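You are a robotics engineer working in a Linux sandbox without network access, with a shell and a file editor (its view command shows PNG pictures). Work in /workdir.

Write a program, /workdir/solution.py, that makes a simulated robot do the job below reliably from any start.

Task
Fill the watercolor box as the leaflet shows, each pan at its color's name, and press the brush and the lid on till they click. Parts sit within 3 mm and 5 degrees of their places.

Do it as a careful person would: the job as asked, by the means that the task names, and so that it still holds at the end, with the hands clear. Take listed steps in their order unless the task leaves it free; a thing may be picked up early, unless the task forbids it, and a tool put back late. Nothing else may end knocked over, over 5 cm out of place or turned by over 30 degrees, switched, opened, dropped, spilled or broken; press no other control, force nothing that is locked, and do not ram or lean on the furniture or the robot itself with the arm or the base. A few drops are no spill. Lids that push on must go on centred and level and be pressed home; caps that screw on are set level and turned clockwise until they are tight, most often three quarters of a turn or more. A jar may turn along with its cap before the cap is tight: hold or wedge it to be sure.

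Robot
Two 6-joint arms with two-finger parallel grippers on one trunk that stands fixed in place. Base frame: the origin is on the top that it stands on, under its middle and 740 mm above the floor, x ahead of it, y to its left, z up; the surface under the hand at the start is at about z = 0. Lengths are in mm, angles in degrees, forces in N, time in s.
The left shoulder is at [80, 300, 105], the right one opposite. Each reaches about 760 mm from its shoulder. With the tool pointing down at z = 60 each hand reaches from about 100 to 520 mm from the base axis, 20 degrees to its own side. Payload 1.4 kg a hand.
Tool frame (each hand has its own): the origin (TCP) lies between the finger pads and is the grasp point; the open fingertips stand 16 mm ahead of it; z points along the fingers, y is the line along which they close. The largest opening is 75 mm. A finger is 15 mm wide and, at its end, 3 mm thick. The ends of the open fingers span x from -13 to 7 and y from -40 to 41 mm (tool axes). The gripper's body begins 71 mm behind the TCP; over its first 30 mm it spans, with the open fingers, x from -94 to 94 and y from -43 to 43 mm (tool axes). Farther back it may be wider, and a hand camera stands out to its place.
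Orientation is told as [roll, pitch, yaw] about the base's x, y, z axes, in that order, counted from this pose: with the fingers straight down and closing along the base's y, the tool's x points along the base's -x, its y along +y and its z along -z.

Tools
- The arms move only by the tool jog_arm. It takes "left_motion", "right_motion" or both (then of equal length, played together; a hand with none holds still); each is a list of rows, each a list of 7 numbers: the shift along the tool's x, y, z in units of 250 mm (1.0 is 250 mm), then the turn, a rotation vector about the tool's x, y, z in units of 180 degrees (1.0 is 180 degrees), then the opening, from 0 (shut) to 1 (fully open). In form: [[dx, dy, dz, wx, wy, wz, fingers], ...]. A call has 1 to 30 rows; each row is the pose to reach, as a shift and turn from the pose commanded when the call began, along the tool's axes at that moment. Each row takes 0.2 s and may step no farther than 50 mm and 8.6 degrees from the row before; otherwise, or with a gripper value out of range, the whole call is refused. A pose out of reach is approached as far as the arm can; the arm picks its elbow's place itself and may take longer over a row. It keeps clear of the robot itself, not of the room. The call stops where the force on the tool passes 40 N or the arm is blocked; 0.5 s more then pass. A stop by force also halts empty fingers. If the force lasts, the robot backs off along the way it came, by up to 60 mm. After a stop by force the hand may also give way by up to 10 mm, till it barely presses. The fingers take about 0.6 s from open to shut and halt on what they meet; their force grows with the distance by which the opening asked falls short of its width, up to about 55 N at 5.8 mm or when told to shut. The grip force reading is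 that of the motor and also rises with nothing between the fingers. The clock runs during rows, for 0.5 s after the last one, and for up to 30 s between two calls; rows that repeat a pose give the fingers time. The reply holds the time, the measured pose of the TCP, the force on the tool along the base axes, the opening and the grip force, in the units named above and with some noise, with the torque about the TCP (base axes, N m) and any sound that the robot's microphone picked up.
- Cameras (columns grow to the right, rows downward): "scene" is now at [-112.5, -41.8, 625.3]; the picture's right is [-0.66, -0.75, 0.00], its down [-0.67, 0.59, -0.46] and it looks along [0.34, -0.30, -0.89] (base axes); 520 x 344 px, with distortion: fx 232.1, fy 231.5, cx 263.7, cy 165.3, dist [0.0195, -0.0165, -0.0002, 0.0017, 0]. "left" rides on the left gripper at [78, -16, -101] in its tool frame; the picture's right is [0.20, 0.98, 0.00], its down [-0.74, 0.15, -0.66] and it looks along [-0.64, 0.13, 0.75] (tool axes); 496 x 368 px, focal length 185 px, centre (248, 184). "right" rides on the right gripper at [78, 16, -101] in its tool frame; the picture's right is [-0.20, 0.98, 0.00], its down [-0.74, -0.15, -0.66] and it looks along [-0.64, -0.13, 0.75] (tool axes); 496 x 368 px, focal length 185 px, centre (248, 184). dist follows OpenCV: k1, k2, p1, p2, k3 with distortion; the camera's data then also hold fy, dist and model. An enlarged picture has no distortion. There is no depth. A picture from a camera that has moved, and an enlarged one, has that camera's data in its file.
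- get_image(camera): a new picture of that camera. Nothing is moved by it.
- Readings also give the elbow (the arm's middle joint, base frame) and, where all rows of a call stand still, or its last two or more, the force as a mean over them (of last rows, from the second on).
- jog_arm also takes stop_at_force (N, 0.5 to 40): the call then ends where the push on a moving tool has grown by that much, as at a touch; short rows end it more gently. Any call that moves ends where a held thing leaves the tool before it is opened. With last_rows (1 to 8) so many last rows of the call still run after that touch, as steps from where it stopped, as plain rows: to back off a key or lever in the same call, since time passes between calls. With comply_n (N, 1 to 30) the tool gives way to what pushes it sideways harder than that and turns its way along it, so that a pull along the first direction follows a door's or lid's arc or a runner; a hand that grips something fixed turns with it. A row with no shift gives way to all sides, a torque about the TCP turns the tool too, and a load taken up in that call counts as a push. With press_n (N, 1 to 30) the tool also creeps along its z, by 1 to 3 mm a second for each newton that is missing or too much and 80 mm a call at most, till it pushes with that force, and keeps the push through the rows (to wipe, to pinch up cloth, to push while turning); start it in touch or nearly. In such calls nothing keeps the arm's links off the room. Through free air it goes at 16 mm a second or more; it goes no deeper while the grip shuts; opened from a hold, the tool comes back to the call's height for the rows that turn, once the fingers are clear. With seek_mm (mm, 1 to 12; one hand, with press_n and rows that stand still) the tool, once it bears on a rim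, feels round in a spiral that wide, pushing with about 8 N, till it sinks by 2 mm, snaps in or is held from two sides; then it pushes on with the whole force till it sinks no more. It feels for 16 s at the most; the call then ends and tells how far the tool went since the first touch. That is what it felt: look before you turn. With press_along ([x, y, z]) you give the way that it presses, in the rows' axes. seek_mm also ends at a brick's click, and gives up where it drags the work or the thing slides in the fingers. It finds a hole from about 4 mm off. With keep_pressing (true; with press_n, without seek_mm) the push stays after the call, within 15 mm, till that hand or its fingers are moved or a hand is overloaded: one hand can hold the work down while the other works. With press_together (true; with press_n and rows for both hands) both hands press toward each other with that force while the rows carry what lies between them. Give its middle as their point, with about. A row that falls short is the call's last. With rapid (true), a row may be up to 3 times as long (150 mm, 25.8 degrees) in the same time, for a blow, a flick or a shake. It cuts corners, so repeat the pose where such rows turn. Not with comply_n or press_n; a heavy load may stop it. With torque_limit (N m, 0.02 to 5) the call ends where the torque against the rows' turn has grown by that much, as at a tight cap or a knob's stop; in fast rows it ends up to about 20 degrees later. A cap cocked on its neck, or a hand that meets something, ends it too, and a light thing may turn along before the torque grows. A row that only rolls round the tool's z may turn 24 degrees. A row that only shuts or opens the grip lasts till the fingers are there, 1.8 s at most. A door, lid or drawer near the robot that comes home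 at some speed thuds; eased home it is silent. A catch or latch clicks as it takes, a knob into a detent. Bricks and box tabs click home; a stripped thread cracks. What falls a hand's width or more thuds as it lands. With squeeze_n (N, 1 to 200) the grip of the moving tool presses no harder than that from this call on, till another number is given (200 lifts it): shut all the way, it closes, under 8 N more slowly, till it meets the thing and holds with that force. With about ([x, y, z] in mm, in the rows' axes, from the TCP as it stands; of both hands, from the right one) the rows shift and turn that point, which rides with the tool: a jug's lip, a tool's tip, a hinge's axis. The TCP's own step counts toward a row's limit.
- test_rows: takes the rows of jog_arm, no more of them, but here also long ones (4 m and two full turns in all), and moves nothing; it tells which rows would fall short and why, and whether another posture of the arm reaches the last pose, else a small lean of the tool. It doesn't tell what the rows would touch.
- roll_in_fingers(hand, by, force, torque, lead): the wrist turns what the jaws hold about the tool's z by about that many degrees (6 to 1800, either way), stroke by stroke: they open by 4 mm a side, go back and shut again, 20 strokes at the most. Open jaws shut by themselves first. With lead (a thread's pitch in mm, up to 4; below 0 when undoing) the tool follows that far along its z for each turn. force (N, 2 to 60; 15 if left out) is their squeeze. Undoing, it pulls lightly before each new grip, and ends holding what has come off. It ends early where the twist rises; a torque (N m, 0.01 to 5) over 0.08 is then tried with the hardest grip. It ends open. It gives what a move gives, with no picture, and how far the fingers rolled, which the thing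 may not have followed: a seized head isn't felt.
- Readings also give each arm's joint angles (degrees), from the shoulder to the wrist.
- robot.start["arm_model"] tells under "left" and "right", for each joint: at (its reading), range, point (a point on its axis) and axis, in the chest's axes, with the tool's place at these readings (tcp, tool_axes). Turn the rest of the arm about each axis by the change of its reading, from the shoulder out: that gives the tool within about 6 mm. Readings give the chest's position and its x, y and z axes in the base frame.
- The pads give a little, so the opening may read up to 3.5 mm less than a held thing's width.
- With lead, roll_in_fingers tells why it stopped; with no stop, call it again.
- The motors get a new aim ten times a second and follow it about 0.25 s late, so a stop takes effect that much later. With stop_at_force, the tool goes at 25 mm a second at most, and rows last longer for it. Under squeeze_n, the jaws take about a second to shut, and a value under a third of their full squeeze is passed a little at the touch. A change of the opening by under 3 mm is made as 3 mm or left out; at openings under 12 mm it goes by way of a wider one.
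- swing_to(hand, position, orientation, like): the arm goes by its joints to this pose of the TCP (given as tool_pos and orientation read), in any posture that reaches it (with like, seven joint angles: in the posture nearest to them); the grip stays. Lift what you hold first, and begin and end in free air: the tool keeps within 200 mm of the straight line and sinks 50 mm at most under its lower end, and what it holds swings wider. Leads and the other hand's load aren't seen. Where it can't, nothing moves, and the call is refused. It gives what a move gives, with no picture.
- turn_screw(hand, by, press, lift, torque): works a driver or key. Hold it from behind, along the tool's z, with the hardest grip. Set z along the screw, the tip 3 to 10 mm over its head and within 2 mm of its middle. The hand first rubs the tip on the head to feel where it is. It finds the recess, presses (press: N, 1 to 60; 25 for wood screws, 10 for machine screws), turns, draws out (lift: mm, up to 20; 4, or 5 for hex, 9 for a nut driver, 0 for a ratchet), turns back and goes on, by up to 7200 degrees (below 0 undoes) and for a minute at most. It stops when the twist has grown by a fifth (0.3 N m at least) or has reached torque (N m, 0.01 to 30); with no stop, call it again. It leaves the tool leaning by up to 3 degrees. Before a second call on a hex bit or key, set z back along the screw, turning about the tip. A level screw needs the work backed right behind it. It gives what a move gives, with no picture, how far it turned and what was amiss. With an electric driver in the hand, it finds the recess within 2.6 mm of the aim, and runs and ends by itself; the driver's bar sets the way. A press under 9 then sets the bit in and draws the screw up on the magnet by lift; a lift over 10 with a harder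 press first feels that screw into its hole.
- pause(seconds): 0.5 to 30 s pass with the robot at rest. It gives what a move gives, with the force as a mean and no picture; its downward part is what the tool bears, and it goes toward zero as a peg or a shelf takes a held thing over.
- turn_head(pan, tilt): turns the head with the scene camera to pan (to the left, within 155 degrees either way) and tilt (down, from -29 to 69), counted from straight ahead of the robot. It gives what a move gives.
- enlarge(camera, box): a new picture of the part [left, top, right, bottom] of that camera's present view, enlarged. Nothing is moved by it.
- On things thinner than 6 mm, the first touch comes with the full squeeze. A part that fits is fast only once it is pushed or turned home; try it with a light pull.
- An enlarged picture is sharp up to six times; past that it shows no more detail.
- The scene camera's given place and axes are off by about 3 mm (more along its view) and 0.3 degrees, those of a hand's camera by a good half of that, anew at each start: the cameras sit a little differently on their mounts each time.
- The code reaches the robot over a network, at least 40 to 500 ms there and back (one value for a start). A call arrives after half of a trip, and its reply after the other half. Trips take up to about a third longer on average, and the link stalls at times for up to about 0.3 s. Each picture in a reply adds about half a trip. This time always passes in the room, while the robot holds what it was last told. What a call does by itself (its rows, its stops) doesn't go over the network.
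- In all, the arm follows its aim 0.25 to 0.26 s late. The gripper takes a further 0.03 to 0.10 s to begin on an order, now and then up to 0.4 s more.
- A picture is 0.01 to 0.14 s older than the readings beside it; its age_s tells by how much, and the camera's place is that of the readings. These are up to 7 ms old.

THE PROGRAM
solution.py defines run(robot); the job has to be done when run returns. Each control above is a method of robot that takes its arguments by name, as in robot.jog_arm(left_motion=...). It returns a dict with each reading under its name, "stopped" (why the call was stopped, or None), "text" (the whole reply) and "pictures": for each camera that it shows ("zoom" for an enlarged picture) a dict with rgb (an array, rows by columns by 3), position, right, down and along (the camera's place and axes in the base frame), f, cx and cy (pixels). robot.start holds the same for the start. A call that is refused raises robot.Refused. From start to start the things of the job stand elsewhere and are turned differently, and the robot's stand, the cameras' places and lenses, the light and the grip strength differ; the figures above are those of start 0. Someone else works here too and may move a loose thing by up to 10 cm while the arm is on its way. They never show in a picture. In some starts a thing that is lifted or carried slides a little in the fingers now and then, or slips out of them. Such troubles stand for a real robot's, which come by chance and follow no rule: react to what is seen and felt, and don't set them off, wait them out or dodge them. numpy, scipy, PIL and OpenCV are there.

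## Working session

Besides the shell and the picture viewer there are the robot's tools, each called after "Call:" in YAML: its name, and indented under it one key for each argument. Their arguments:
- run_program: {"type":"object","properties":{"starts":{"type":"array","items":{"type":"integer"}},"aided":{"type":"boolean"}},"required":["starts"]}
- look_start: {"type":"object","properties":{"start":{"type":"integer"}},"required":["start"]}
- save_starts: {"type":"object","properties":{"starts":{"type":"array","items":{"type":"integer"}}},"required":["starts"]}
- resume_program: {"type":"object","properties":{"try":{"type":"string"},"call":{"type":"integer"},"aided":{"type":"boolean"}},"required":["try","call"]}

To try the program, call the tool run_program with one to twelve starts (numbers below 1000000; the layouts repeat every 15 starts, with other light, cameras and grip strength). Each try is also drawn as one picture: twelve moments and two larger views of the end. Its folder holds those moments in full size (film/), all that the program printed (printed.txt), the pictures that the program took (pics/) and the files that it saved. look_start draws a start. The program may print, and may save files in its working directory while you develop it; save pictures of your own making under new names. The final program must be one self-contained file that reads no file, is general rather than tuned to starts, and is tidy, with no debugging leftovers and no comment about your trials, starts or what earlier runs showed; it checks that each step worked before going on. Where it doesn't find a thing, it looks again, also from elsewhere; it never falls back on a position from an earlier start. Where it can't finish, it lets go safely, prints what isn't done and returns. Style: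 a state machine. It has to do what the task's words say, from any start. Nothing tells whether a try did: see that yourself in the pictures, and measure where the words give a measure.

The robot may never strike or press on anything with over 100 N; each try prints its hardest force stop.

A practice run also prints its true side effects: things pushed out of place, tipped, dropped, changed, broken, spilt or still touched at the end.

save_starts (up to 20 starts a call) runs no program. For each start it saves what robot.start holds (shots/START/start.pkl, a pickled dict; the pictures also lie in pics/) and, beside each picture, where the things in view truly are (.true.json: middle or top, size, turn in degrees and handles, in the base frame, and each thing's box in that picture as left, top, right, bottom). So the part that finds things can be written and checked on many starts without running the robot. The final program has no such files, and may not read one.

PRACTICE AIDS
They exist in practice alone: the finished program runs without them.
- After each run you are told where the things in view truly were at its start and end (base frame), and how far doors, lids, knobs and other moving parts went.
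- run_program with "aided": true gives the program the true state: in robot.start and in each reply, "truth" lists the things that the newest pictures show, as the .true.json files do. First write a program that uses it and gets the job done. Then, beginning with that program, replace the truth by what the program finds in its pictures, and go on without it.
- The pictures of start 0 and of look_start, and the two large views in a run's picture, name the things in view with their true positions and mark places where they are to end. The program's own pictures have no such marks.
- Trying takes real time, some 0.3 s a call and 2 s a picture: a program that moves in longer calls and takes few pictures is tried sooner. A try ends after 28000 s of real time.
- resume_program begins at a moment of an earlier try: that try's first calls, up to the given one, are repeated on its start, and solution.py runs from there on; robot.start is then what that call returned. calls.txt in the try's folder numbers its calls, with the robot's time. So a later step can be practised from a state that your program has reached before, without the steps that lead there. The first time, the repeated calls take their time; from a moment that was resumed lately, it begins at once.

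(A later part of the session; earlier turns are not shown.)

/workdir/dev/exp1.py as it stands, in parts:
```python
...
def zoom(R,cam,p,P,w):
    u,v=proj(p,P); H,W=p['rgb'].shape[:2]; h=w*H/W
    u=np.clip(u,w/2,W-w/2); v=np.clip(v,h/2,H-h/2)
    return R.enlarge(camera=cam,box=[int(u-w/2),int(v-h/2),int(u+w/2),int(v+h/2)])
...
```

```bash
cd /workdir; sed -n 1,75p runs/045_start49/log.txt | cut -c1-200
```

```text
   0     0 SURVEY  
   9     0   leaflet (525,180,-0.7|-2) 0.92 tilt 0 
   9     0   search tray:3 oran:3 pink:4 yell:5 red:4 purp:4 teal:4 brow:4 blue:5 gree:4 blac:4 vial:5 dish:4 cup:4 brus:5 lid:8
  10     0   tips left 0.97/1.00/1 [ 0.2 -0.4 -3.6]
  11    33   go left True [  0. -40.  90.  84.   0.   0.]
  12    33   tips right 0.99/1.00/1 [-2.4 -0.7  1. ]
  13    36   go right True [  1. -40.  90.  84.   0.  -0.]
  22    36   leaflet (525,180,-0.7|-2) 0.93 tilt 0 
  22    36   search tray:3 oran:3 pink:4 yell:5 red:4 purp:4 teal:4 brow:4 blue:5 gree:4 blac:4 vial:5 dish:4 cup:4 brus:5 lid:8
  22    36 CHOOSE  
  22    36 PREPARE orange 
  22    36   plan right cost 6.9 w 24 lean 10 tip [0.  0.  8.3] spot None 
  23    70   go right True [29. 28. 73. 48. -0.  0.]
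  24    70   tray 0.69/0.80/13 [-0.1 -0.  -0.   0.  -0.  -0. ]
  25    74   go right True [ 38.  42.  49.  72.  -0. -58.]
  26    74   tray 0.71/0.88/4 [-0.3  0.8  0.1 -0.1 -0.  -0.1]
  27    78   go right True [21. 43. 48. 72. -4. 65.]
  28    78   tray 0.76/0.77/4 [-0.4 -1.1  0.  -0.1 -0.1 -0.1]
  28    78   taught right 3 1.9 [ 1.6  3.1  0.4 -0.5 -0.8 -0.1  0.2  0.2  1.5  0.9 -4.1  0.  -0.   0.  -0.5]
  28    78 CHOOSE orange right
  28    78 PREPARE orange right
  28    78   plan right cost 4.0 w 24 lean 10 tip [0.  0.  8.3] spot None 
  28    78 REACH orange right
  29    84   go right True [ 50.   6. 111.  51.  -5. -17.]
  30    84   see True 1.00/1.00/2 (254,-70,0.0|162) (252,-68,-0.2|162) true [255.0, -67.0, 7.0] yaw -18.0 tilt 0 z [0.0, 14.0]
  30    84 GRASP orange right
  34    88   load True 0.99/0.74/1 [ 0.  -0.6 -0.2  0.  -0.  -0.1] w 23.0
  35    89 CARRY orange right
  36    92   go right True [ 38.  44.  54.  74. -10. -51.]
  40    97   tray 0.70/0.80/17 None
  40    97 !! orange: the tray does not show
  40    97 RECOVER orange right
  40    97 REROUTE orange right
  42   102   go right True [ -2. -39.  89.  84.  -2.  -2.]
  51   102   search tray:4
  51   102 CARRY orange right
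  52   112   go right True [ 37.   6. 111.  55. -10. -48.]
  53   112   load True 0.97/0.72/1 [ 0.1 -0.6 -0.2  0.1  0.   0. ] w 23.0
  53   112   offset [ 3.  -4.7 40.   0.4 -0.1 -0.8] F [0.0, -0.6, 1.8] [-180.8  -97.8   30.8]
  54   112   bare True
  55   113 SET_DOWN orange right
  59   117   see True 1.00/1.00/2 (300,-120,0.0|0) (301,-120,0.2|0) true [304.0, -118.0, 7.0] yaw 0.0 tilt 0 z [0.0, 14.0]
  59   117 CHOOSE orange right
  59   117 PREPARE orange right
  59   117   plan right cost 10.4 w 24 lean 20 tip [0.  0.  9.2] spot None 
  59   117   plan right cost 44.0 w 4 lean 10 tip [-114.5    0.    18. ] spot (480,-60,0.0|3) 
  59   117 REACH tray right
  60   120   go right True [ 34.  42.  53.  78. -10. -55.]
  61   120   tray 0.68/0.96/1 [ 1.   0.1 -0.5  0.2  0.1 -0.1]
  61   120   see True - (553,-46,0.0|3) (554,-46,0.0|3) true [556.0, -43.0, 14.0] yaw 3.0 tilt 0 z [0.0, 28.0]
  61   120 GRASP tray right
  65   126 DRAW_IN tray right
  69   131   tray 0.66/0.95/1 [ 1.9 -0.6 -0.   0.2  0.   0.3]
  69   131   see True - (493,-54,0.0|3) (495,-55,0.0|4) true [497.0, -52.0, 14.0] yaw 4.0 tilt 0 z [0.0, 28.0]
  69   131 CHOOSE tray right
  69   131 PREPARE orange right
  69   131   plan right cost 3.6 w 24 lean 10 tip [0.  0.  8.3] spot None 
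  69   131 REACH orange right
  70   134   go right True [ 38.   6. 111.  56. -10. -48.]
  71   134   see True 1.00/1.00/2 (301,-120,0.2|0) (301,-120,0.2|0) true [304.0, -118.0, 7.0] yaw 0.0 tilt 0 z [0.0, 14.0]
  71   134 GRASP orange right
  75   138   load True 0.96/0.78/1 [ 0.1 -0.2  1.6 -0.3  0.1 -0. ] w 23.0
  76   139 CARRY orange right
  77   142   go right True [ 37.  40.  61.  71. -11. -52.]
  78   142   tray 0.72/0.78/1 [ 0.1  0.  -0.   0.1 -0.   0.1]
  79   142   load True 0.83/0.74/1 [ 0.1 -0.2  1.6 -0.3  0.2  0. ] w 23.0
  79   142   offset [ 0.7 -3.2 41.5  0.4 -0.2 -0.4] F [0.8, 0.6, 0.7] [ 0.8 -2.9 41.8]
  80   143 INSERT orange right
  82   144   tray 0.65/0.71/1 [-0.3  1.1 -0.3 -0.3 -0.   0.1]
  83   144   load True 0.90/0.74/1 [ 0.1 -0.2  1.7 -0.2  0.1  0.1] w 23.0
  83   144   offset [ 1.4 -1.   7.8  0.5  0.1  0.1] F [-3.4, -2.3, -0.2] [2.  0.  7.8]
  85   145   tray 0.66/0.71/1 [-0.9  1.4 -0.  -0.3 -0.   0.2]
  85   145   offset [ 1.2  0.2  8.  -0.1 -0.2  0.1] F [-1.1, -2.3, -0.3] [2.1 1.  7.8]
  87   146   tray 0.67/0.70/1 [-0.7  1.3  0.3 -0.2  0.   0.1]
  87   146   offset [-0.4 -0.3  6.8 -0.2  0.1 -0.2] F [-1.4, -0.3, -0.5] [-0.   0.2  6.8]
```

```bash
cd /workdir; grep -B4 -A3 "astray" runs/045_*/log.txt | grep -E "astray|seated|CHECK" | cut -c6-220; ls pics | grep -i -E "leaf" | head
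```

```text
045_start45/log.txt- 325   476 CHECK vial right
045_start45/log.txt: 327   476   astray 0.75/0.82/11 0.75 (319,-360,4.6|-86) tilt 5 true [328.0, -362.0, 23.0] yaw 149.0 tilt 0 z [8.0, 38.0]
045_start45/log.txt- 327   476   seated 0.75 [ 1.6 -3.3 -3.8 -4.7 -1.4  3.2] [ 0.   0.  -0.2] true [328.0, -362.0, 23.0] yaw 149.0 tilt 0 z [8.0, 38.0]
045_start46/log.txt- 134   173 CHECK red left
045_start46/log.txt: 136   173   astray 0.92/0.33/11 0.00 (482,199,-1.9|-17) tilt 19 true [498.0, 188.0, 15.0] yaw 165.0 tilt 0 z [8.0, 22.0]
045_start46/log.txt- 136   173   seated 0.00 [ -6.9   3.7 -10.   -2.1 -19.   -2.6] [-0.4 -0.5 -0.2] true [498.0, 188.0, 15.0] yaw 165.0 tilt 0 z [8.0, 22.0]
045_start46/log.txt: 143   185   astray 0.15/0.33/11 0.00 (372,-159,22.1|43) tilt 14 true [321.0, -70.0, 7.0] yaw 26.0 tilt 0 z [0.0, 14.0]
045_start47/log.txt-  62   117 CHECK orange right
045_start47/log.txt:  64   117   astray 0.82/0.88/11 0.82 (452,-156,8.1|-110) tilt 1 true [456.0, -153.0, 15.0] yaw 70.0 tilt 0 z [8.0, 22.0]
045_start47/log.txt-  64   117   seated 0.82 [-0.3  0.1 -0.5 -0.8  0.1  0.2] [-0.3  0.8 -0.2] true [456.0, -153.0, 15.0] yaw 70.0 tilt 0 z [8.0, 22.0]
045_start47/log.txt- 111   164 CHECK yellow right
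045_start47/log.txt: 113   164   astray 0.85/0.85/11 0.85 (462,-129,7.1|-110) tilt 0 true [465.0, -126.0, 15.0] yaw 70.0 tilt 0 z [8.0, 22.0]
045_start47/log.txt- 113   164   seated 0.85 [-1.3  0.  -2.8  0.  -0.6  0.1] [ 0.2  0.1 -0.2] true [465.0, -126.0, 15.0] yaw 70.0 tilt 0 z [8.0, 22.0]
045_start47/log.txt- 382   424 CHECK cup right
045_start47/log.txt: 384   424   astray 0.72/0.82/11 0.72 (392,-318,7.8|-108) tilt 1 true [397.0, -315.0, 22.0] yaw 33.0 tilt 0 z [8.0, 36.0]
045_start47/log.txt- 384   424   seated 0.72 [ 2.  -1.3  1.  -0.8 -0.7  1.6] [ 0.1  0.8 -0.2] true [397.0, -315.0, 22.0] yaw 33.0 tilt 0 z [8.0, 36.0]
045_start49/log.txt-  94   152 CHECK orange right
045_start49/log.txt:  96   152   astray 0.80/0.89/11 0.80 (420,-28,8.1|4) tilt 1 true [422.0, -25.0, 15.0] yaw 4.0 tilt 0 z [8.0, 22.0]
045_start49/log.txt-  96   152   seated 0.80 [-0.4  0.4 -0.5 -0.7  0.2 -0.1] [ 0.1  1.2 -0.2] true [422.0, -25.0, 15.0] yaw 4.0 tilt 0 z [8.0, 22.0]
045_start49/log.txt- 474   503 CHECK cup right
045_start49/log.txt: 476   503   astray 0.76/1.00/11 0.76 (391,-2,26.0|5) tilt 61 true [393.0, 4.0, 22.0] yaw 154.0 tilt 0 z [8.0, 36.0]
045_start49/log.txt- 476   503   seated 0.76 [  0.4  -1.6  17.5 -61.6   0.    1.1] [ 0.4  0.1 -0.2] true [393.0, 4.0, 22.0] yaw 154.0 tilt 0 z [8.0, 36.0]
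045_start51/log.txt- 338   374 CHECK vial right
045_start51/log.txt: 340   374   astray 0.74/0.81/11 0.74 (394,-212,9.7|72) tilt 1 true [387.0, -215.0, 23.0] yaw -113.0 tilt 0 z [8.0, 38.0]
045_start51/log.txt- 340   374   seated 0.74 [ 0.3  0.5  0.8  0.2  0.6 -0.1] [-0.2  0.  -0.2] true [387.0, -215.0, 23.0] yaw -113.0 tilt 0 z [8.0, 38.0]
045_start52/log.txt: 153   204   astray 0.05/0.42/11 0.00 (143,-297,10.8|-177) tilt 44 true [255.0, -305.0, 7.0] yaw -82.0 tilt 0 z [0.0, 14.0]
045_start52/log.txt: 159   213   astray 1.00/1.00/11 1.00 (257,-303,-0.3|-82) tilt 0 true [255.0, -305.0, 7.0] yaw -82.0 tilt 0 z [0.0, 14.0]
045_start52/log.txt- 336   380 CHECK vial right
045_start52/log.txt: 338   380   astray 0.66/0.71/11 0.66 (350,-204,1.2|141) tilt 5 true [348.0, -210.0, 23.0] yaw 119.0 tilt 0 z [8.0, 38.0]
045_start52/log.txt- 338   380   seated 0.66 [ 1.5 -2.3 -7.1 -3.9 -3.2 -5.1] [-0.8  0.2 -0.2] true [348.0, -210.0, 23.0] yaw 119.0 tilt 0 z [8.0, 38.0]
045_start53/log.txt- 310   486 CHECK vial right
045_start53/log.txt: 312   486   astray 0.79/0.79/11 0.79 (321,-354,7.7|-92) tilt 3 true [318.0, -355.0, 23.0] yaw -143.0 tilt 0 z [8.0, 38.0]
045_start53/log.txt- 312   486   seated 0.79 [-0.5  1.4 -1.   2.4  1.4 -2. ] [-0.6 -0.1 -0.2] true [318.0, -355.0, 23.0] yaw -143.0 tilt 0 z [8.0, 38.0]
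045_start53/log.txt- 377   574 CHECK cup right
045_start53/log.txt: 379   574   astray 0.73/0.82/11 0.73 (314,-400,9.0|-91) tilt 4 true [314.0, -401.0, 23.0] yaw -149.0 tilt 3 z [8.0, 38.0]
045_start53/log.txt- 379   574   seated 0.73 [ 0.1 -1.4  0.9 -3.8 -0.4 -0.7] [-0.5  0.7 -0.2] true [314.0, -401.0, 23.0] yaw -149.0 tilt 3 z [8.0, 38.0]
045_start54/log.txt- 306   372 CHECK vial right
045_start54/log.txt: 308   372   astray 0.80/0.77/11 0.80 (247,-294,7.4|-82) tilt 3 true [247.0, -293.0, 23.0] yaw -81.0 tilt 0 z [8.0, 38.0]
045_start54/log.txt- 308   372   seated 0.80 [ 1.3  1.  -1.2 -0.2 -2.9  5.8] [ 0.3  0.2 -0.2] true [247.0, -293.0, 23.0] yaw -81.0 tilt 0 z [8.0, 38.0]
045_start54/log.txt- 358   433 CHECK cup right
045_start54/log.txt: 360   433   astray 0.88/0.86/11 0.88 (244,-339,9.1|-81) tilt 0 true [244.0, -339.0, 22.0] yaw 130.0 tilt 0 z [8.0, 36.0]
045_start54/log.txt- 360   433   seated 0.88 [ 0.2 -0.6  0.5  0.  -0.1  7.4] [ 0.1 -0.4 -0.2] true [244.0, -339.0, 22.0] yaw 130.0 tilt 0 z [8.0, 36.0]
045_start57/log.txt- 316   389 CHECK vial right
045_start57/log.txt: 318   389   astray 0.82/0.77/11 0.82 (305,-309,7.4|-87) tilt 1 true [307.0, -306.0, 23.0] yaw -24.0 tilt 0 z [8.0, 38.0]
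045_start57/log.txt- 318   389   seated 0.82 [-0.3  1.1 -1.3  0.9  0.5  5.7] [-0.8  0.8 -0.2] true [307.0, -306.0, 23.0] yaw -24.0 tilt 0 z [8.0, 38.0]
045_start57/log.txt: 330   422   astray 0.29/0.57/11 0.29 (497,149,17.4|109) tilt 102 true [391.0, 116.0, 9.0] yaw -8.0 tilt 0 z [0.0, 18.0]
045_start63/log.txt- 312   397 CHECK vial right
045_start63/log.txt: 314   397   astray 0.66/0.72/11 0.66 (280,-299,-0.7|-82) tilt 4 true [279.0, -299.0, 23.0] yaw 7.0 tilt 0 z [8.0, 38.0]
045_start63/log.txt- 314   397   seated 0.66 [-2.5 -1.1 -9.  -2.3  2.6  1.9] [-1.1 -0.2 -0.2] true [279.0, -299.0, 23.0] yaw 7.0 tilt 0 z [8.0, 38.0]
045_start65/log.txt:  66   147   astray 0.38/0.96/11 0.00 (173,401,14.8|147) tilt 35 true [154.0, 416.0, 7.0] yaw 155.0 tilt 0 z [0.0, 14.0]
045_start65/log.txt- 380   513 CHECK vial left
045_start65/log.txt: 382   513   astray 0.73/0.79/11 0.73 (175,11,8.5|-158) tilt 1 true [174.0, 12.0, 23.0] yaw -11.0 tilt 0 z [8.0, 38.0]
045_start65/log.txt- 382   513   seated 0.73 [ 0.5  0.1  0.3  0.6  0.6 -0. ] [ 0.8 -0.6 -0.2] true [174.0, 12.0, 23.0] yaw -11.0 tilt 0 z [8.0, 38.0]
```

```bash
cd /workdir; cat src/p3_things.py src/p4_outlines.py
```

```text
# ---------------------------------------------------------------------------------------------
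# The things of the job
# ---------------------------------------------------------------------------------------------

DECK, FLOOR = 13.8, 8.2  # heights of the tray's deck and of its pockets' floors
PAN_COLUMNS, PAN_ROW = np.arange(-102.0, 15.0, 29.0), 31.0
LABELS_MIDDLE = (-44.05, 0.0, DECK)  # between the two strips with the colours' names
BAR_ROWS = {1: 54.5, -1: -61.85}  # where the labels show each colour as a bar
POCKETS = {"pan": (25.2, 37.2), "vial": 21.1, "cup": 39.1, "dish": (45.2, 45.2)}
CLIP_COLUMNS = (-66.0, -6.0)
END_STOPS = (-114.5, 42.5)
BRUSH_AXIS, BRUSH_RADIUS = 17.0, 5.0  # the height of the brush's axis on its rest, and its radius
LID_TOP = 38.0
LEAFLET_WIDTH, LEAFLET_HEIGHT = 421.0, 303.0
LEAFLET_SHEET = turn(X, 60)  # on its stand: x along its foot, y up the sheet, z out of its face
WARM_ROW = ("yellow", "orange", "red", "pink", "purple")
COOL_ROW = ("blue", "teal", "green", "brown", "black")
ROUND = ("vial", "cup")
LATCHED = ("brush", "lid")


def block(size, at=(0, 0, 0), rounding=0.0):
    """A box (pose, half size, radius of its upright edges) that stands on the point at."""
    return shift(at[0], at[1], at[2] + size[2] / 2), np.array(size) / 2, rounding


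BLOCKS = {
    "pan": [block((24, 36, 14))],
    "vial": [block((20, 20, 30), rounding=10)],
    "cup": [block((38, 38, 28), rounding=19)],
    "dish": [block((44, 44, 18))],
    "brush": [block((150, 10, 10), (0, 0, -5))],
    "rest": [block((88, 26, 4))] + [block((10, 24, 17), (x, 0, 0)) for x in (-34, 34)],
    "lid": [block((261, 141, LID_TOP)), block((70, 14, 22), (0, 0, LID_TOP))],
    "tray": [block((262, 142, DECK))] + [block((8, 16, 28), (x, 0, 0)) for x in CLIP_COLUMNS]
    + [block((4, 14, 25), (x, 0, 0)) for x in END_STOPS],
    "leaflet": [(LEAFLET_SHEET @ shift(0, LEAFLET_HEIGHT / 2, -3),
                 np.array([LEAFLET_WIDTH / 2, LEAFLET_HEIGHT / 2, 3]), 0.0),
                block((420, 190, 3), (0, 95, 0)), block((240, 130, 90), (0, 122, 0)),
                block((240, 55, 180), (0, 135, 0))],
}
# What the robot keeps its hands out of: the feet of its arms and of its head's pole.
ROBOT_FEET = [block((78, 218, 55), (57, y, 0)) for y in (300, -300)] + [
    block((74, 74, 100), (4, 0, 0), 37)]


@dataclass(eq=False)
class Thing:
    name: str
    kind: str
    pose: np.ndarray = None  # where it was last seen, if anywhere
    seat: np.ndarray = None  # its place in the tray's frame
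    lost: bool = True  # it has to be searched for
    done: bool = False
    tries: int = 0  # troubles with it so far
    moves: int = 0  # how often it was set down elsewhere on the table
    missed: list = field(default_factory=list)  # where a close look did not show it
    barred: list = field(default_factory=list)  # the hands and tool poses that did not get it

    @property
    def middle(self):
        return carry(self.pose, sights(self.kind)).mean(0)


def sights(kind):
    """The points of a thing between which a close look has to be aimed."""
    if kind == "brush":
        return grid((-75, 75), (0,), (0,))
    return BLOCKS[kind][kind == "lid"][0][None, :3, 3]


def job_parts():
    """The parts in the order of the leaflet's steps."""
    parts = []
    for row, y in ((WARM_ROW, PAN_ROW), (COOL_ROW, -PAN_ROW)):
        # The pans beside the clips go in first, while the fingers have room at their long sides.
        parts += [Thing(row[i], "pan", seat=shift(PAN_COLUMNS[i], y, FLOOR))
                  for i in (1, 3, 0, 2, 4)]
    return parts + [Thing("vial", "vial", seat=shift(53, 35, FLOOR)),
                    Thing("dish", "dish", seat=shift(96, -30, FLOOR)),
                    Thing("cup", "cup", seat=shift(99, 31, FLOOR)),
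                    Thing("brush", "brush", seat=shift(-36, 0, 22)),
                    Thing("lid", "lid", seat=shift(0, 0, FLOOR))]


def twins(kind):
    """The turns after which a thing of this kind looks and serves the same."""
    if kind == "brush":
        return turn(X, np.arange(-60, 61, 15))
    step = 15 if kind in ROUND else {"dish": 90, "tray": 360}.get(kind, 180)
    return turn(Z, np.arange(0, 360, step))


def holds(kind):
    """The twins, and for a pan also slight tilts: taken askew, it comes to lie along the pads."""
    tilts = [shift(z=6) @ turn(axis, angle) @ shift(z=-7) for axis in (X, Y) for angle in (7, -7)]
    return np.vstack([twins(kind) @ tilt for tilt in [np.eye(4)] + tilts * (kind == "pan")])


def sits(kind, offset):
    """Whether a part at this offset from its seat is down in its pocket, with all its corners."""
    highest = offset[2, 3] + abs(offset[2, :2]) @ BLOCKS[kind][0][1][:2]
    return apart(offset, np.eye(4)) < 2.7 and highest < (3.6 if kind == "pan" else 3.0)


LEANS = (0, 10, -10, 20, -20, 25, -25, 30, -30, 35, -35)


@dataclass
class Grip:
    tool: np.ndarray  # the tool's pose in the thing's frame
    width: float
    cost: float
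    crosswise: bool  # the fingers close along the thing's x


def grips(kind):
    """The ways to hold a thing. The tool leans about its closing line only, to reach far."""
    # Where along its x, the tool's turn, the width there, the fingertips' height and their
    # shifts along the side.
    sides = {
        "pan": [(0, 0, 36, 7.3, (0, 5.5, -5.5)), (0, 90, 24, 7.3, (0, 6, -6))],
        "vial": [(0, 0, 20, 8, (0,)), (0, 0, 20, 12, (0,))],
        "cup": [(0, 0, 38, 12, (0,)), (0, 0, 38, 17, (0,))],
        "dish": [(0, 0, 44, 8, (0, 8)), (0, 0, 44, 10.5, (8, -8))],
        "brush": [(0, yaw, 10, z, (0, 10, -10)) for yaw in (0, 180) for z in (-2.7, -1.5)],
        "lid": [(0, 0, 14, LID_TOP + 6, (0, 12))],
        "tray": [(x, yaw, 4 if yaw % 180 else 14, 17, (0,))
                 for x in END_STOPS for yaw in range(0, 360, 90)],
    }[kind]
    found = []
    for x, yaw, width, height, offsets in sides:
        for offset, lean in itertools.product(offsets, LEANS):
            tip = shift(-offset, 0, height + 5.5 * np.sin(np.radians(abs(lean))))
            tool = flat(x, 0, yaw) @ tip @ turn(Y, -lean) @ DOWN @ shift(z=-FINGER_REACH)
            cost = (lean / 15) ** 2 + abs(offset) / 4 + abs(x) / 60 + height - sides[0][3]
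            cost += 6 * (kind == "tray" and width > 4)  # held by its edges, an end stop can twist
            found.append(Grip(tool, width, cost, yaw == 90))
    return found


def gaps(middles, radii, blocks, far=50.0):
    """The least distance from each ball to any of the blocks, counted up to far."""
    shape, middles = middles.shape[:-1], middles.reshape(-1, 3)
    radii = np.broadcast_to(radii, shape).ravel()
    least = np.full(len(middles), far)
    for pose, half, rounding in blocks:
        near = np.flatnonzero(middles[:, 2] - radii < pose[2, 3] + abs(pose[2, :3]) @ half + far)
        over = abs((middles[near] - pose[:3, 3]) @ pose[:3, :3]) - half
        beside, above = over[:, :2] + rounding, over[:, 2]
        beside = (np.hypot(*np.maximum(beside, 0).T) - rounding
                  + np.minimum(np.maximum(*beside.T), 0))
        gap = (np.hypot(np.maximum(beside, 0), np.maximum(above, 0))
               + np.minimum(np.maximum(beside, above), 0))
        least[near] = np.minimum(least[near], gap - radii[near])
    return least.reshape(shape)


def blocks_of(kind, pose):
    return [(pose @ local, half, rounding) for local, half, rounding in BLOCKS[kind]]


def opaque(kind, pose):
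    """The blocks of a thing that hide what is behind them, but not a pan's own rim."""
    if kind == "pan":
        return [(pose @ shift(z=5.5), np.array([11, 17, 5.5]), 0)]
    return blocks_of(kind, pose)[kind == "lid":]


# ---------------------------------------------------------------------------------------------
# Outlines: points on the edges of a thing, and how to fit them to a picture
# ---------------------------------------------------------------------------------------------

# The columns of an outline. Seen along ALONG, the brighter side of an edge is its left one. An
# edge shows from where FACING points and BEHIND does not; either may be nil. With a RADIUS, the
# point lies on the axis of a round part whose contour runs that far to its left.
POINT, ALONG, FACING, BEHIND, RADIUS = slice(0, 3), slice(3, 6), slice(6, 9), slice(9, 12), 12


def line(start, end, step, facing=(0, 0, 0), behind=(0, 0, 0), radius=(0, 0)):
    start, end = np.array(start, float), np.array(end, float)
    length = np.linalg.norm(end - start)
    count = max(1, round(length / step))
    shares = (np.arange(count)[:, None] + 0.5) / count
    return np.hstack([start + (end - start) * shares,
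                      np.tile(np.r_[(end - start) / length, facing, behind], (count, 1)),
                      radius[0] + (radius[1] - radius[0]) * shares])


def loop(size, at, step, bright="inside", shows="all"):
    """A level rectangle, or a circle if size is a number; shows: "all", "near" or "far"."""
    if np.ndim(size):
        corners = np.array([(1, 1), (-1, 1), (-1, -1), (1, -1)]) * size / 2
    else:
        angles = np.linspace(0, 2 * np.pi, round(np.pi * size / step), endpoint=False)
        corners = np.c_[np.cos(angles), np.sin(angles)] * size / 2 / np.cos(angles[1] / 2)
    corners = np.c_[corners, np.zeros(len(corners))] + at
    sides = []
    for start, end in zip(corners, np.roll(corners, -1, 0)):
        outward = np.cross(end - start, (0, 0, 1)) / np.linalg.norm(end - start)
        ends = (start, end) if bright == "inside" else (end, start)
        sides.append(line(*ends, step, outward * {"all": 0, "near": 1, "far": -1}[shows]))
    return np.vstack(sides)


def contour(start, end, radius, step, bright="inside"):
    """The two sides of a round part, with its radii at both ends."""
    radius = np.array(radius) * (-1 if bright == "inside" else 1)
    return np.vstack([line(start, end, step, radius=radius),
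                      line(end, start, step, radius=radius[::-1])])


def silhouette(corners, step):
    """The edges that part a dark convex body from what is behind it."""
    hull, edges = ConvexHull(corners), []
    for face, plane, neighbours in zip(hull.simplices, hull.equations, hull.neighbors):
        for i, neighbour in enumerate(neighbours):
            inside, start, end = hull.points[np.roll(face, -i)]
            normal, beyond = plane[:3], hull.equations[neighbour, :3]
            if np.cross(end - start, inside - start) @ normal > 0:
                start, end = end, start
            if normal @ beyond < 0.99:
                edges.append(line(start, end, step, normal, beyond))
    return np.vstack(edges)


def moved(outline, pose):
    outline = outline.copy()
    outline[:, :RADIUS] = (outline[:, :RADIUS].reshape(-1, 4, 3) @ pose[:3, :3].T).reshape(-1, 12)
    outline[:, POINT] += pose[:3, 3]
    return outline


def tray_outline(parts=()):
    """The tray with its labels and pockets, and with the pans that are in it."""
    edges = [loop((262, 142), (0, 0, 7.3), 4.5, "outside", "far"),
             loop((262, 142), (0, 0, 2.3), 4.5, "outside", "near")]
    for side in (1, -1):
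        edges.append(loop((145.3, 12.35), (LABELS_MIDDLE[0], side * 58.18, DECK), 3.6))
        edges += [loop((22.8, 2.53), (x, BAR_ROWS[side], DECK), 4.6, "outside")
                  for x in PAN_COLUMNS]
    for part in parts or job_parts():
        at = part.seat[:2, 3]
        if part.kind in POCKETS and not part.done:
            edges += [loop(POCKETS[part.kind], (*at, DECK), 4.5, "outside"),
                      loop(POCKETS[part.kind], (*at, FLOOR), 6, shows="far")]
        elif part.kind == "pan":
            edges += [loop((24.3, 36.3), (*at, FLOOR + 14), 7, shows="far"),
                      loop((20.8, 32.8), (*at, FLOOR + 14), 7, "outside")]
    return np.vstack(edges)


def finger_outline(width):
    """The fingertips in the tool's frame, as the hand's camera sees them."""
    edges = []
    for side in (1, -1):
        corners = np.array([(-19.1, 0, -0.7), (-5, 0, 15.3), (5.7, 0, 15.3), (5.7, 2.6, 15.3),
                            (6, 5.5, -1.7)])[::side]
        corners[:, 1] = side * (corners[:, 1] + width / 2)
        edges += [line(start, end, 1.3) for start, end in zip(corners, corners[1:])]
    return np.vstack(edges)


def pan_outline(step):
    return np.vstack([loop((24.15, 36.15), (0, 0, 14), step, shows="far"),
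                      loop((21, 33), (0, 0, 14.2), step, "outside"),
                      loop((24.15, 36.15), (0, 0, 12.85), step, shows="near"),
                      loop((24, 36), (0, 0, 6.2), step, "outside", "near")])


def brush_outline():
    """The red handle and the brown bristles, which point along x."""
    edges = [contour((0, 0, start), (0, 0, end), radii, 3.5) for start, end, *radii in (
        (-74, -66, 3.25, 4.15), (-66, -56, 4.15, 4.6), (-56, 36, 4.6, 4.55), (58, 65, 3.8, 3.6))]
    edges += [contour((0, 0, 66), (0, 0, 73), (3.25, 1.7), 1.2),
              loop(9.4, (0, 0, 36.4), 0.6, "outside", "near"),
              loop(7.8, (0, 0, 57.1), 0.6, shows="near")]
    angles = np.radians(np.arange(0, 360, 8))
    butt = silhouette([(radius * np.cos(angle), radius * np.sin(angle), z)
                       for z, radius in ((-75, 3.2), (-66, 4.2)) for angle in angles], 9)
    butt[:, ALONG] *= -1
    return moved(np.vstack(edges + [butt[butt[:, 2] < -74.9]]), turn(Y, 90))


def handle_outline(step):
    profile = ((35.9, LID_TOP - 0.8), (34.3, 56.5), (32.2, 60))
    return silhouette([(end * x, side * 6.8, z) for x, z in profile
                       for end in (1, -1) for side in (1, -1)], step)


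OUTLINES = {
    "tray": tray_outline(),
    "pan": pan_outline(1.5),
    "vial": np.vstack([loop(17, (0, 0, 30), 1.3, "outside"),
                       loop(17, (0, 0, 22), 1.3, "outside", "near"),
                       loop(20, (0, 0, 1.5), 1.5, shows="near"),
                       contour((0, 0, 2), (0, 0, 19), (10, 10), 1.5),
                       contour((0, 0, 23), (0, 0, 29), (8.5, 8.5), 1.5, "outside")]),
    "cup": np.vstack([loop(38, (0, 0, 28), 2), loop(32.9, (0, 0, 28), 2),
                      loop(38, (0, 0, 1.2), 2, shows="near"),
                      contour((0, 0, 3), (0, 0, 26), (19, 19), 2)]),
    "dish": np.vstack([loop((44, 44), (0, 0, 18), 2), loop(35.9, (0, 0, 18), 2.5),
                       loop((44, 44), (0, 0, 2.1), 2, shows="near")]),
    "brush": brush_outline(),
    "lid": handle_outline(2),
    "leaflet": moved(loop((LEAFLET_WIDTH, LEAFLET_HEIGHT), (0, LEAFLET_HEIGHT / 2, 0), 6),
                     LEAFLET_SHEET),
}
LAYERS = {"tray": "white", "pan": "white", "vial": "amber", "cup": "colour", "dish": "colour",
          "brush": "red", "lid": "white"}


def edge_points(outline, eye):
    """Where an outline's points lie as seen from the eye, and which of them face it."""
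    rays = outline[:, POINT] - eye[..., None, :]
    rays = rays / np.linalg.norm(rays, axis=-1, keepdims=True)
    points = outline[:, POINT] + np.zeros_like(rays)
    if outline[:, RADIUS].any():
        left = np.cross(outline[:, ALONG], rays)
        left /= np.linalg.norm(left, axis=-1, keepdims=True) + 1e-9
        points = points + left * outline[:, RADIUS, None]
    facing, behind = (-(rays * outline[:, side]).sum(-1) for side in (FACING, BEHIND))
    shown = np.where(outline[:, BEHIND].any(1), (facing > 0) & (behind <= 0), facing > 0.12)
    return points, shown | ~outline[:, FACING].any(1)


def hidden(eye, points, balls, blocks):
    """Which points lie behind one of the balls (middles, radii) or blocks."""
    rays = points - eye
    covered = np.zeros(len(points), bool)
    if balls is not None:
        middles, radii = balls[0] - eye, balls[1]
        lengths = np.linalg.norm(rays, axis=1, keepdims=True)
        depths = rays / lengths @ middles.T
        covered = (((middles ** 2).sum(1) - depths ** 2 < radii ** 2)
                   & (depths > 0) & (depths < lengths + radii)).any(1)
    for pose, half, _ in blocks:
        start, steps = carry(inverse(pose), eye), rays @ pose[:3, :3] + 1e-9
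        walls = np.stack([(-half - 1 - start) / steps, (half + 1 - start) / steps])
        enter, leave = walls.min(0).max(1), walls.max(0).min(1)
        covered |= (enter < leave) & (enter < 1) & (leave > 0)
    return covered


def edge_offsets(view, layer, pixels, across, reach):
    """How far across (in pixels) the nearest rise of the layer lies, and how strong it is."""
    blur = max(0.7, round(reach / 3) / 2)
    spacing = max(0.5, blur / 1.5)
    steps = np.arange(-np.ceil(reach / spacing) - 2, np.ceil(reach / spacing) + 3) * spacing
    along = np.c_[-across[:, 1], across[:, 0]]
    lines = pixels[:, None] + across[:, None] * steps[:, None]
    profile = sum(sample(view.layer(layer, blur), lines + along[:, None] * aside)
                  for aside in (-1.2, 0, 1.2)) / 3
    rises = rise(layer, profile[:, 2:] - profile[:, :-2])
    before, here, after = rises[:, :-2], rises[:, 1:-1], rises[:, 2:]
    peaks = np.where((here > before) & (here >= after) & (here > 0.1), here, 0)
    best = np.arange(len(pixels)), (peaks * np.exp(-(steps[2:-2] / reach) ** 2)).argmax(1)
    bend = np.minimum(before[best] - 2 * here[best] + after[best], -1e-6)
    offsets = steps[2:-2][best[1]] + spacing * (before[best] - after[best]) / bend / 2
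    return np.where(peaks[best] > 0, offsets, 0), np.minimum(peaks[best], 1)


@dataclass
class Fit:
    pose: np.ndarray
    share: float  # of the edges in sight, how many were found in their place
    sight: float  # of the edges that face the camera, how many were in sight
    spread: np.ndarray  # the pose's standard deviations


def best_of(fits):
    return max(fits, key=lambda fit: fit.share)


def fit_outline(view, outline, guess, spread, reach, cover=(None, ()), layer="white"):
    """The pose near the guess at which the outline lies on the picture's edges.

    spread is the doubt in the guess, in the thing's own axes; reach is how far off, in mm, its
    edges may show; cover holds the balls and blocks that may stand in the way.
    """
    # Besides the pose, it is unknown how much thicker than it is a blurred red thing shows.
    pose, prior = guess, np.diag(np.r_[spread, 0.25 if layer == "red" else 0.01] ** -2)
    eye = view.camera[:3, 3]
    for i, span in enumerate(np.geomspace(max(reach, 0.7), 0.7, 3 + int(reach ** 0.6))):
        points, shown = edge_points(outline, carry(inverse(pose), eye))
        if i % 3 == 0:
            free = ~hidden(eye, carry(pose, points), *cover)
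        local = inverse(view.camera) @ pose
        seen = carry(local, points)
        use = shown & free & view.holds(view.pixels(seen), 3) & (seen[:, 2] > 30)
        if not use.any():
            return Fit(guess, 0.0, 0.0, np.array(spread, float))
        seen, pixels = seen[use], view.pixels(seen[use])
        along = view.pixels(seen + outline[use, ALONG] @ local[:3, :3].T * 0.1) - pixels
        across = np.c_[along[:, 1], -along[:, 0]] / np.hypot(*along.T)[:, None]
        scales = view.focal / seen[:, 2]
        window = max(span * np.median(scales), 1.5)
        # Amber tells the glass from its label, but shows the cap less well than all colours do.
        fine = "colour" if layer == "amber" and span < 1.2 else layer
        offsets, strengths = edge_offsets(view, fine, pixels, across, window)
        offsets, windows = offsets / scales, window / scales
        slopes = np.c_[across, -(across * seen[:, :2]).sum(1) / seen[:, 2]] @ local[:3, :3]
        slopes = np.c_[slopes, np.radians(np.cross(points[use], slopes)), np.ones(len(slopes))]
        motion, so_far = np.zeros(7), np.r_[motion_of(inverse(guess) @ pose), 0]
        for tightness in (1, 0.6, 0.4, 0.3, 0.3):
            misses = (offsets - slopes @ motion) / (tightness * windows)
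            weights = strengths / (1 + misses ** 2) ** 2 / (0.4 * windows) ** 2
            knowledge = slopes.T @ (slopes * weights[:, None]) + prior
            motion = np.linalg.solve(knowledge, slopes.T @ (weights * offsets) - prior @ so_far)
        pose = pose @ nudge(motion[:6])
    found = (abs(offsets - slopes @ motion) < np.maximum(0.7 / scales, 0.35)) & (strengths > 0.15)
    spread = np.sqrt(np.diag(inverse(knowledge)))[:6]
    return Fit(pose, found.mean(), len(found) / shown.sum(), spread)


def outline_contrast(view, outline, poses, blur, layer="white"):
    """For each of these poses of a thing, how well its edges show in the picture."""
    contrasts, image = [], view.layer(layer, blur)
    for part in np.array_split(poses, 1 + len(poses) * len(outline) // 100000):
        local = inverse(view.camera) @ part
        eyes = -(local[:, None, :3, 3] @ local[:, :3, :3])[:, 0]
        points, shown = edge_points(outline, eyes)
        pixels = view.pixels(carry(local, points))
        along = view.pixels(carry(local, points + outline[:, ALONG])) - pixels
        across = along[..., ::-1] * (1, -1) / (np.linalg.norm(along, axis=-1)[..., None] + 1e-9)
        rises = rise(layer, sample(image, pixels + 1.2 * blur * across)
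                     - sample(image, pixels - 1.2 * blur * across))
        rises = np.tanh(rises) * shown * view.holds(pixels)
        contrasts.append(rises.sum(1) / shown.sum(1))
    return np.concatenate(contrasts)
```

```bash
cd /workdir; ls -t pics | tail -60 | tr '\n' ' '; ls runs | head -12 | tr '\n' ' '; ls runs/003*/pics runs/004*/pics 2>/dev/null | head -30 | tr '\n' ' '
```

```text
labels.png v1.png a.png b.png m.png m2.png m1.png m0.png s10.png m3.png 002_start1 003_start5 004_start0 005_start4 005_start5 006_start5 006_start7 007_start0 007_start10 008_start0 009_start0 009_start4 runs/003_start5/pics: 000_left.json 000_left.png 000_right.json 000_right.png 000_scene.json 000_scene.png 002_scene.json 002_scene.png 003_zoom.json 003_zoom.png 004_zoom.json 004_zoom.png 005_zoom.json 005_zoom.png 006_zoom.json 006_zoom.png 007_zoom.json 007_zoom.png 008_zoom.json 008_zoom.png 009_zoom.json 009_zoom.png 010_zoom.json 010_zoom.png 011_zoom.json 011_zoom.png 012_zoom.json 012_zoom.png 013_zoom.json 
```

```bash
cd /workdir; ls *.png dev/*.png 2>/dev/null | head; for r in 002_start1 003_start5 004_start0; do ls runs/$r/pics/*.png | wc -l; done; python3 - <<'EOF'
import cv2,glob,numpy as np
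fs=sorted(glob.glob('/workdir/runs/003_start5/pics/*zoom.png'))[:12]+sorted(glob.glob('/workdir/runs/002_start1/pics/*zoom.png'))[:8]
ims=[cv2.resize(cv2.imread(f),(360,260)) for f in fs]
for i,(im,f) in enumerate(zip(ims,fs)): cv2.putText(im,f[14:17]+f[-12:-9],(5,20),0,.6,(0,0,255),2)
while len(ims)%5: ims.append(ims[0]*0)
cv2.imwrite('/workdir/pics/a.png',np.vstack([np.hstack(ims[i:i+5]) for i in range(0,len(ims),5)]))
EOF
```

```text
3
18
46
```

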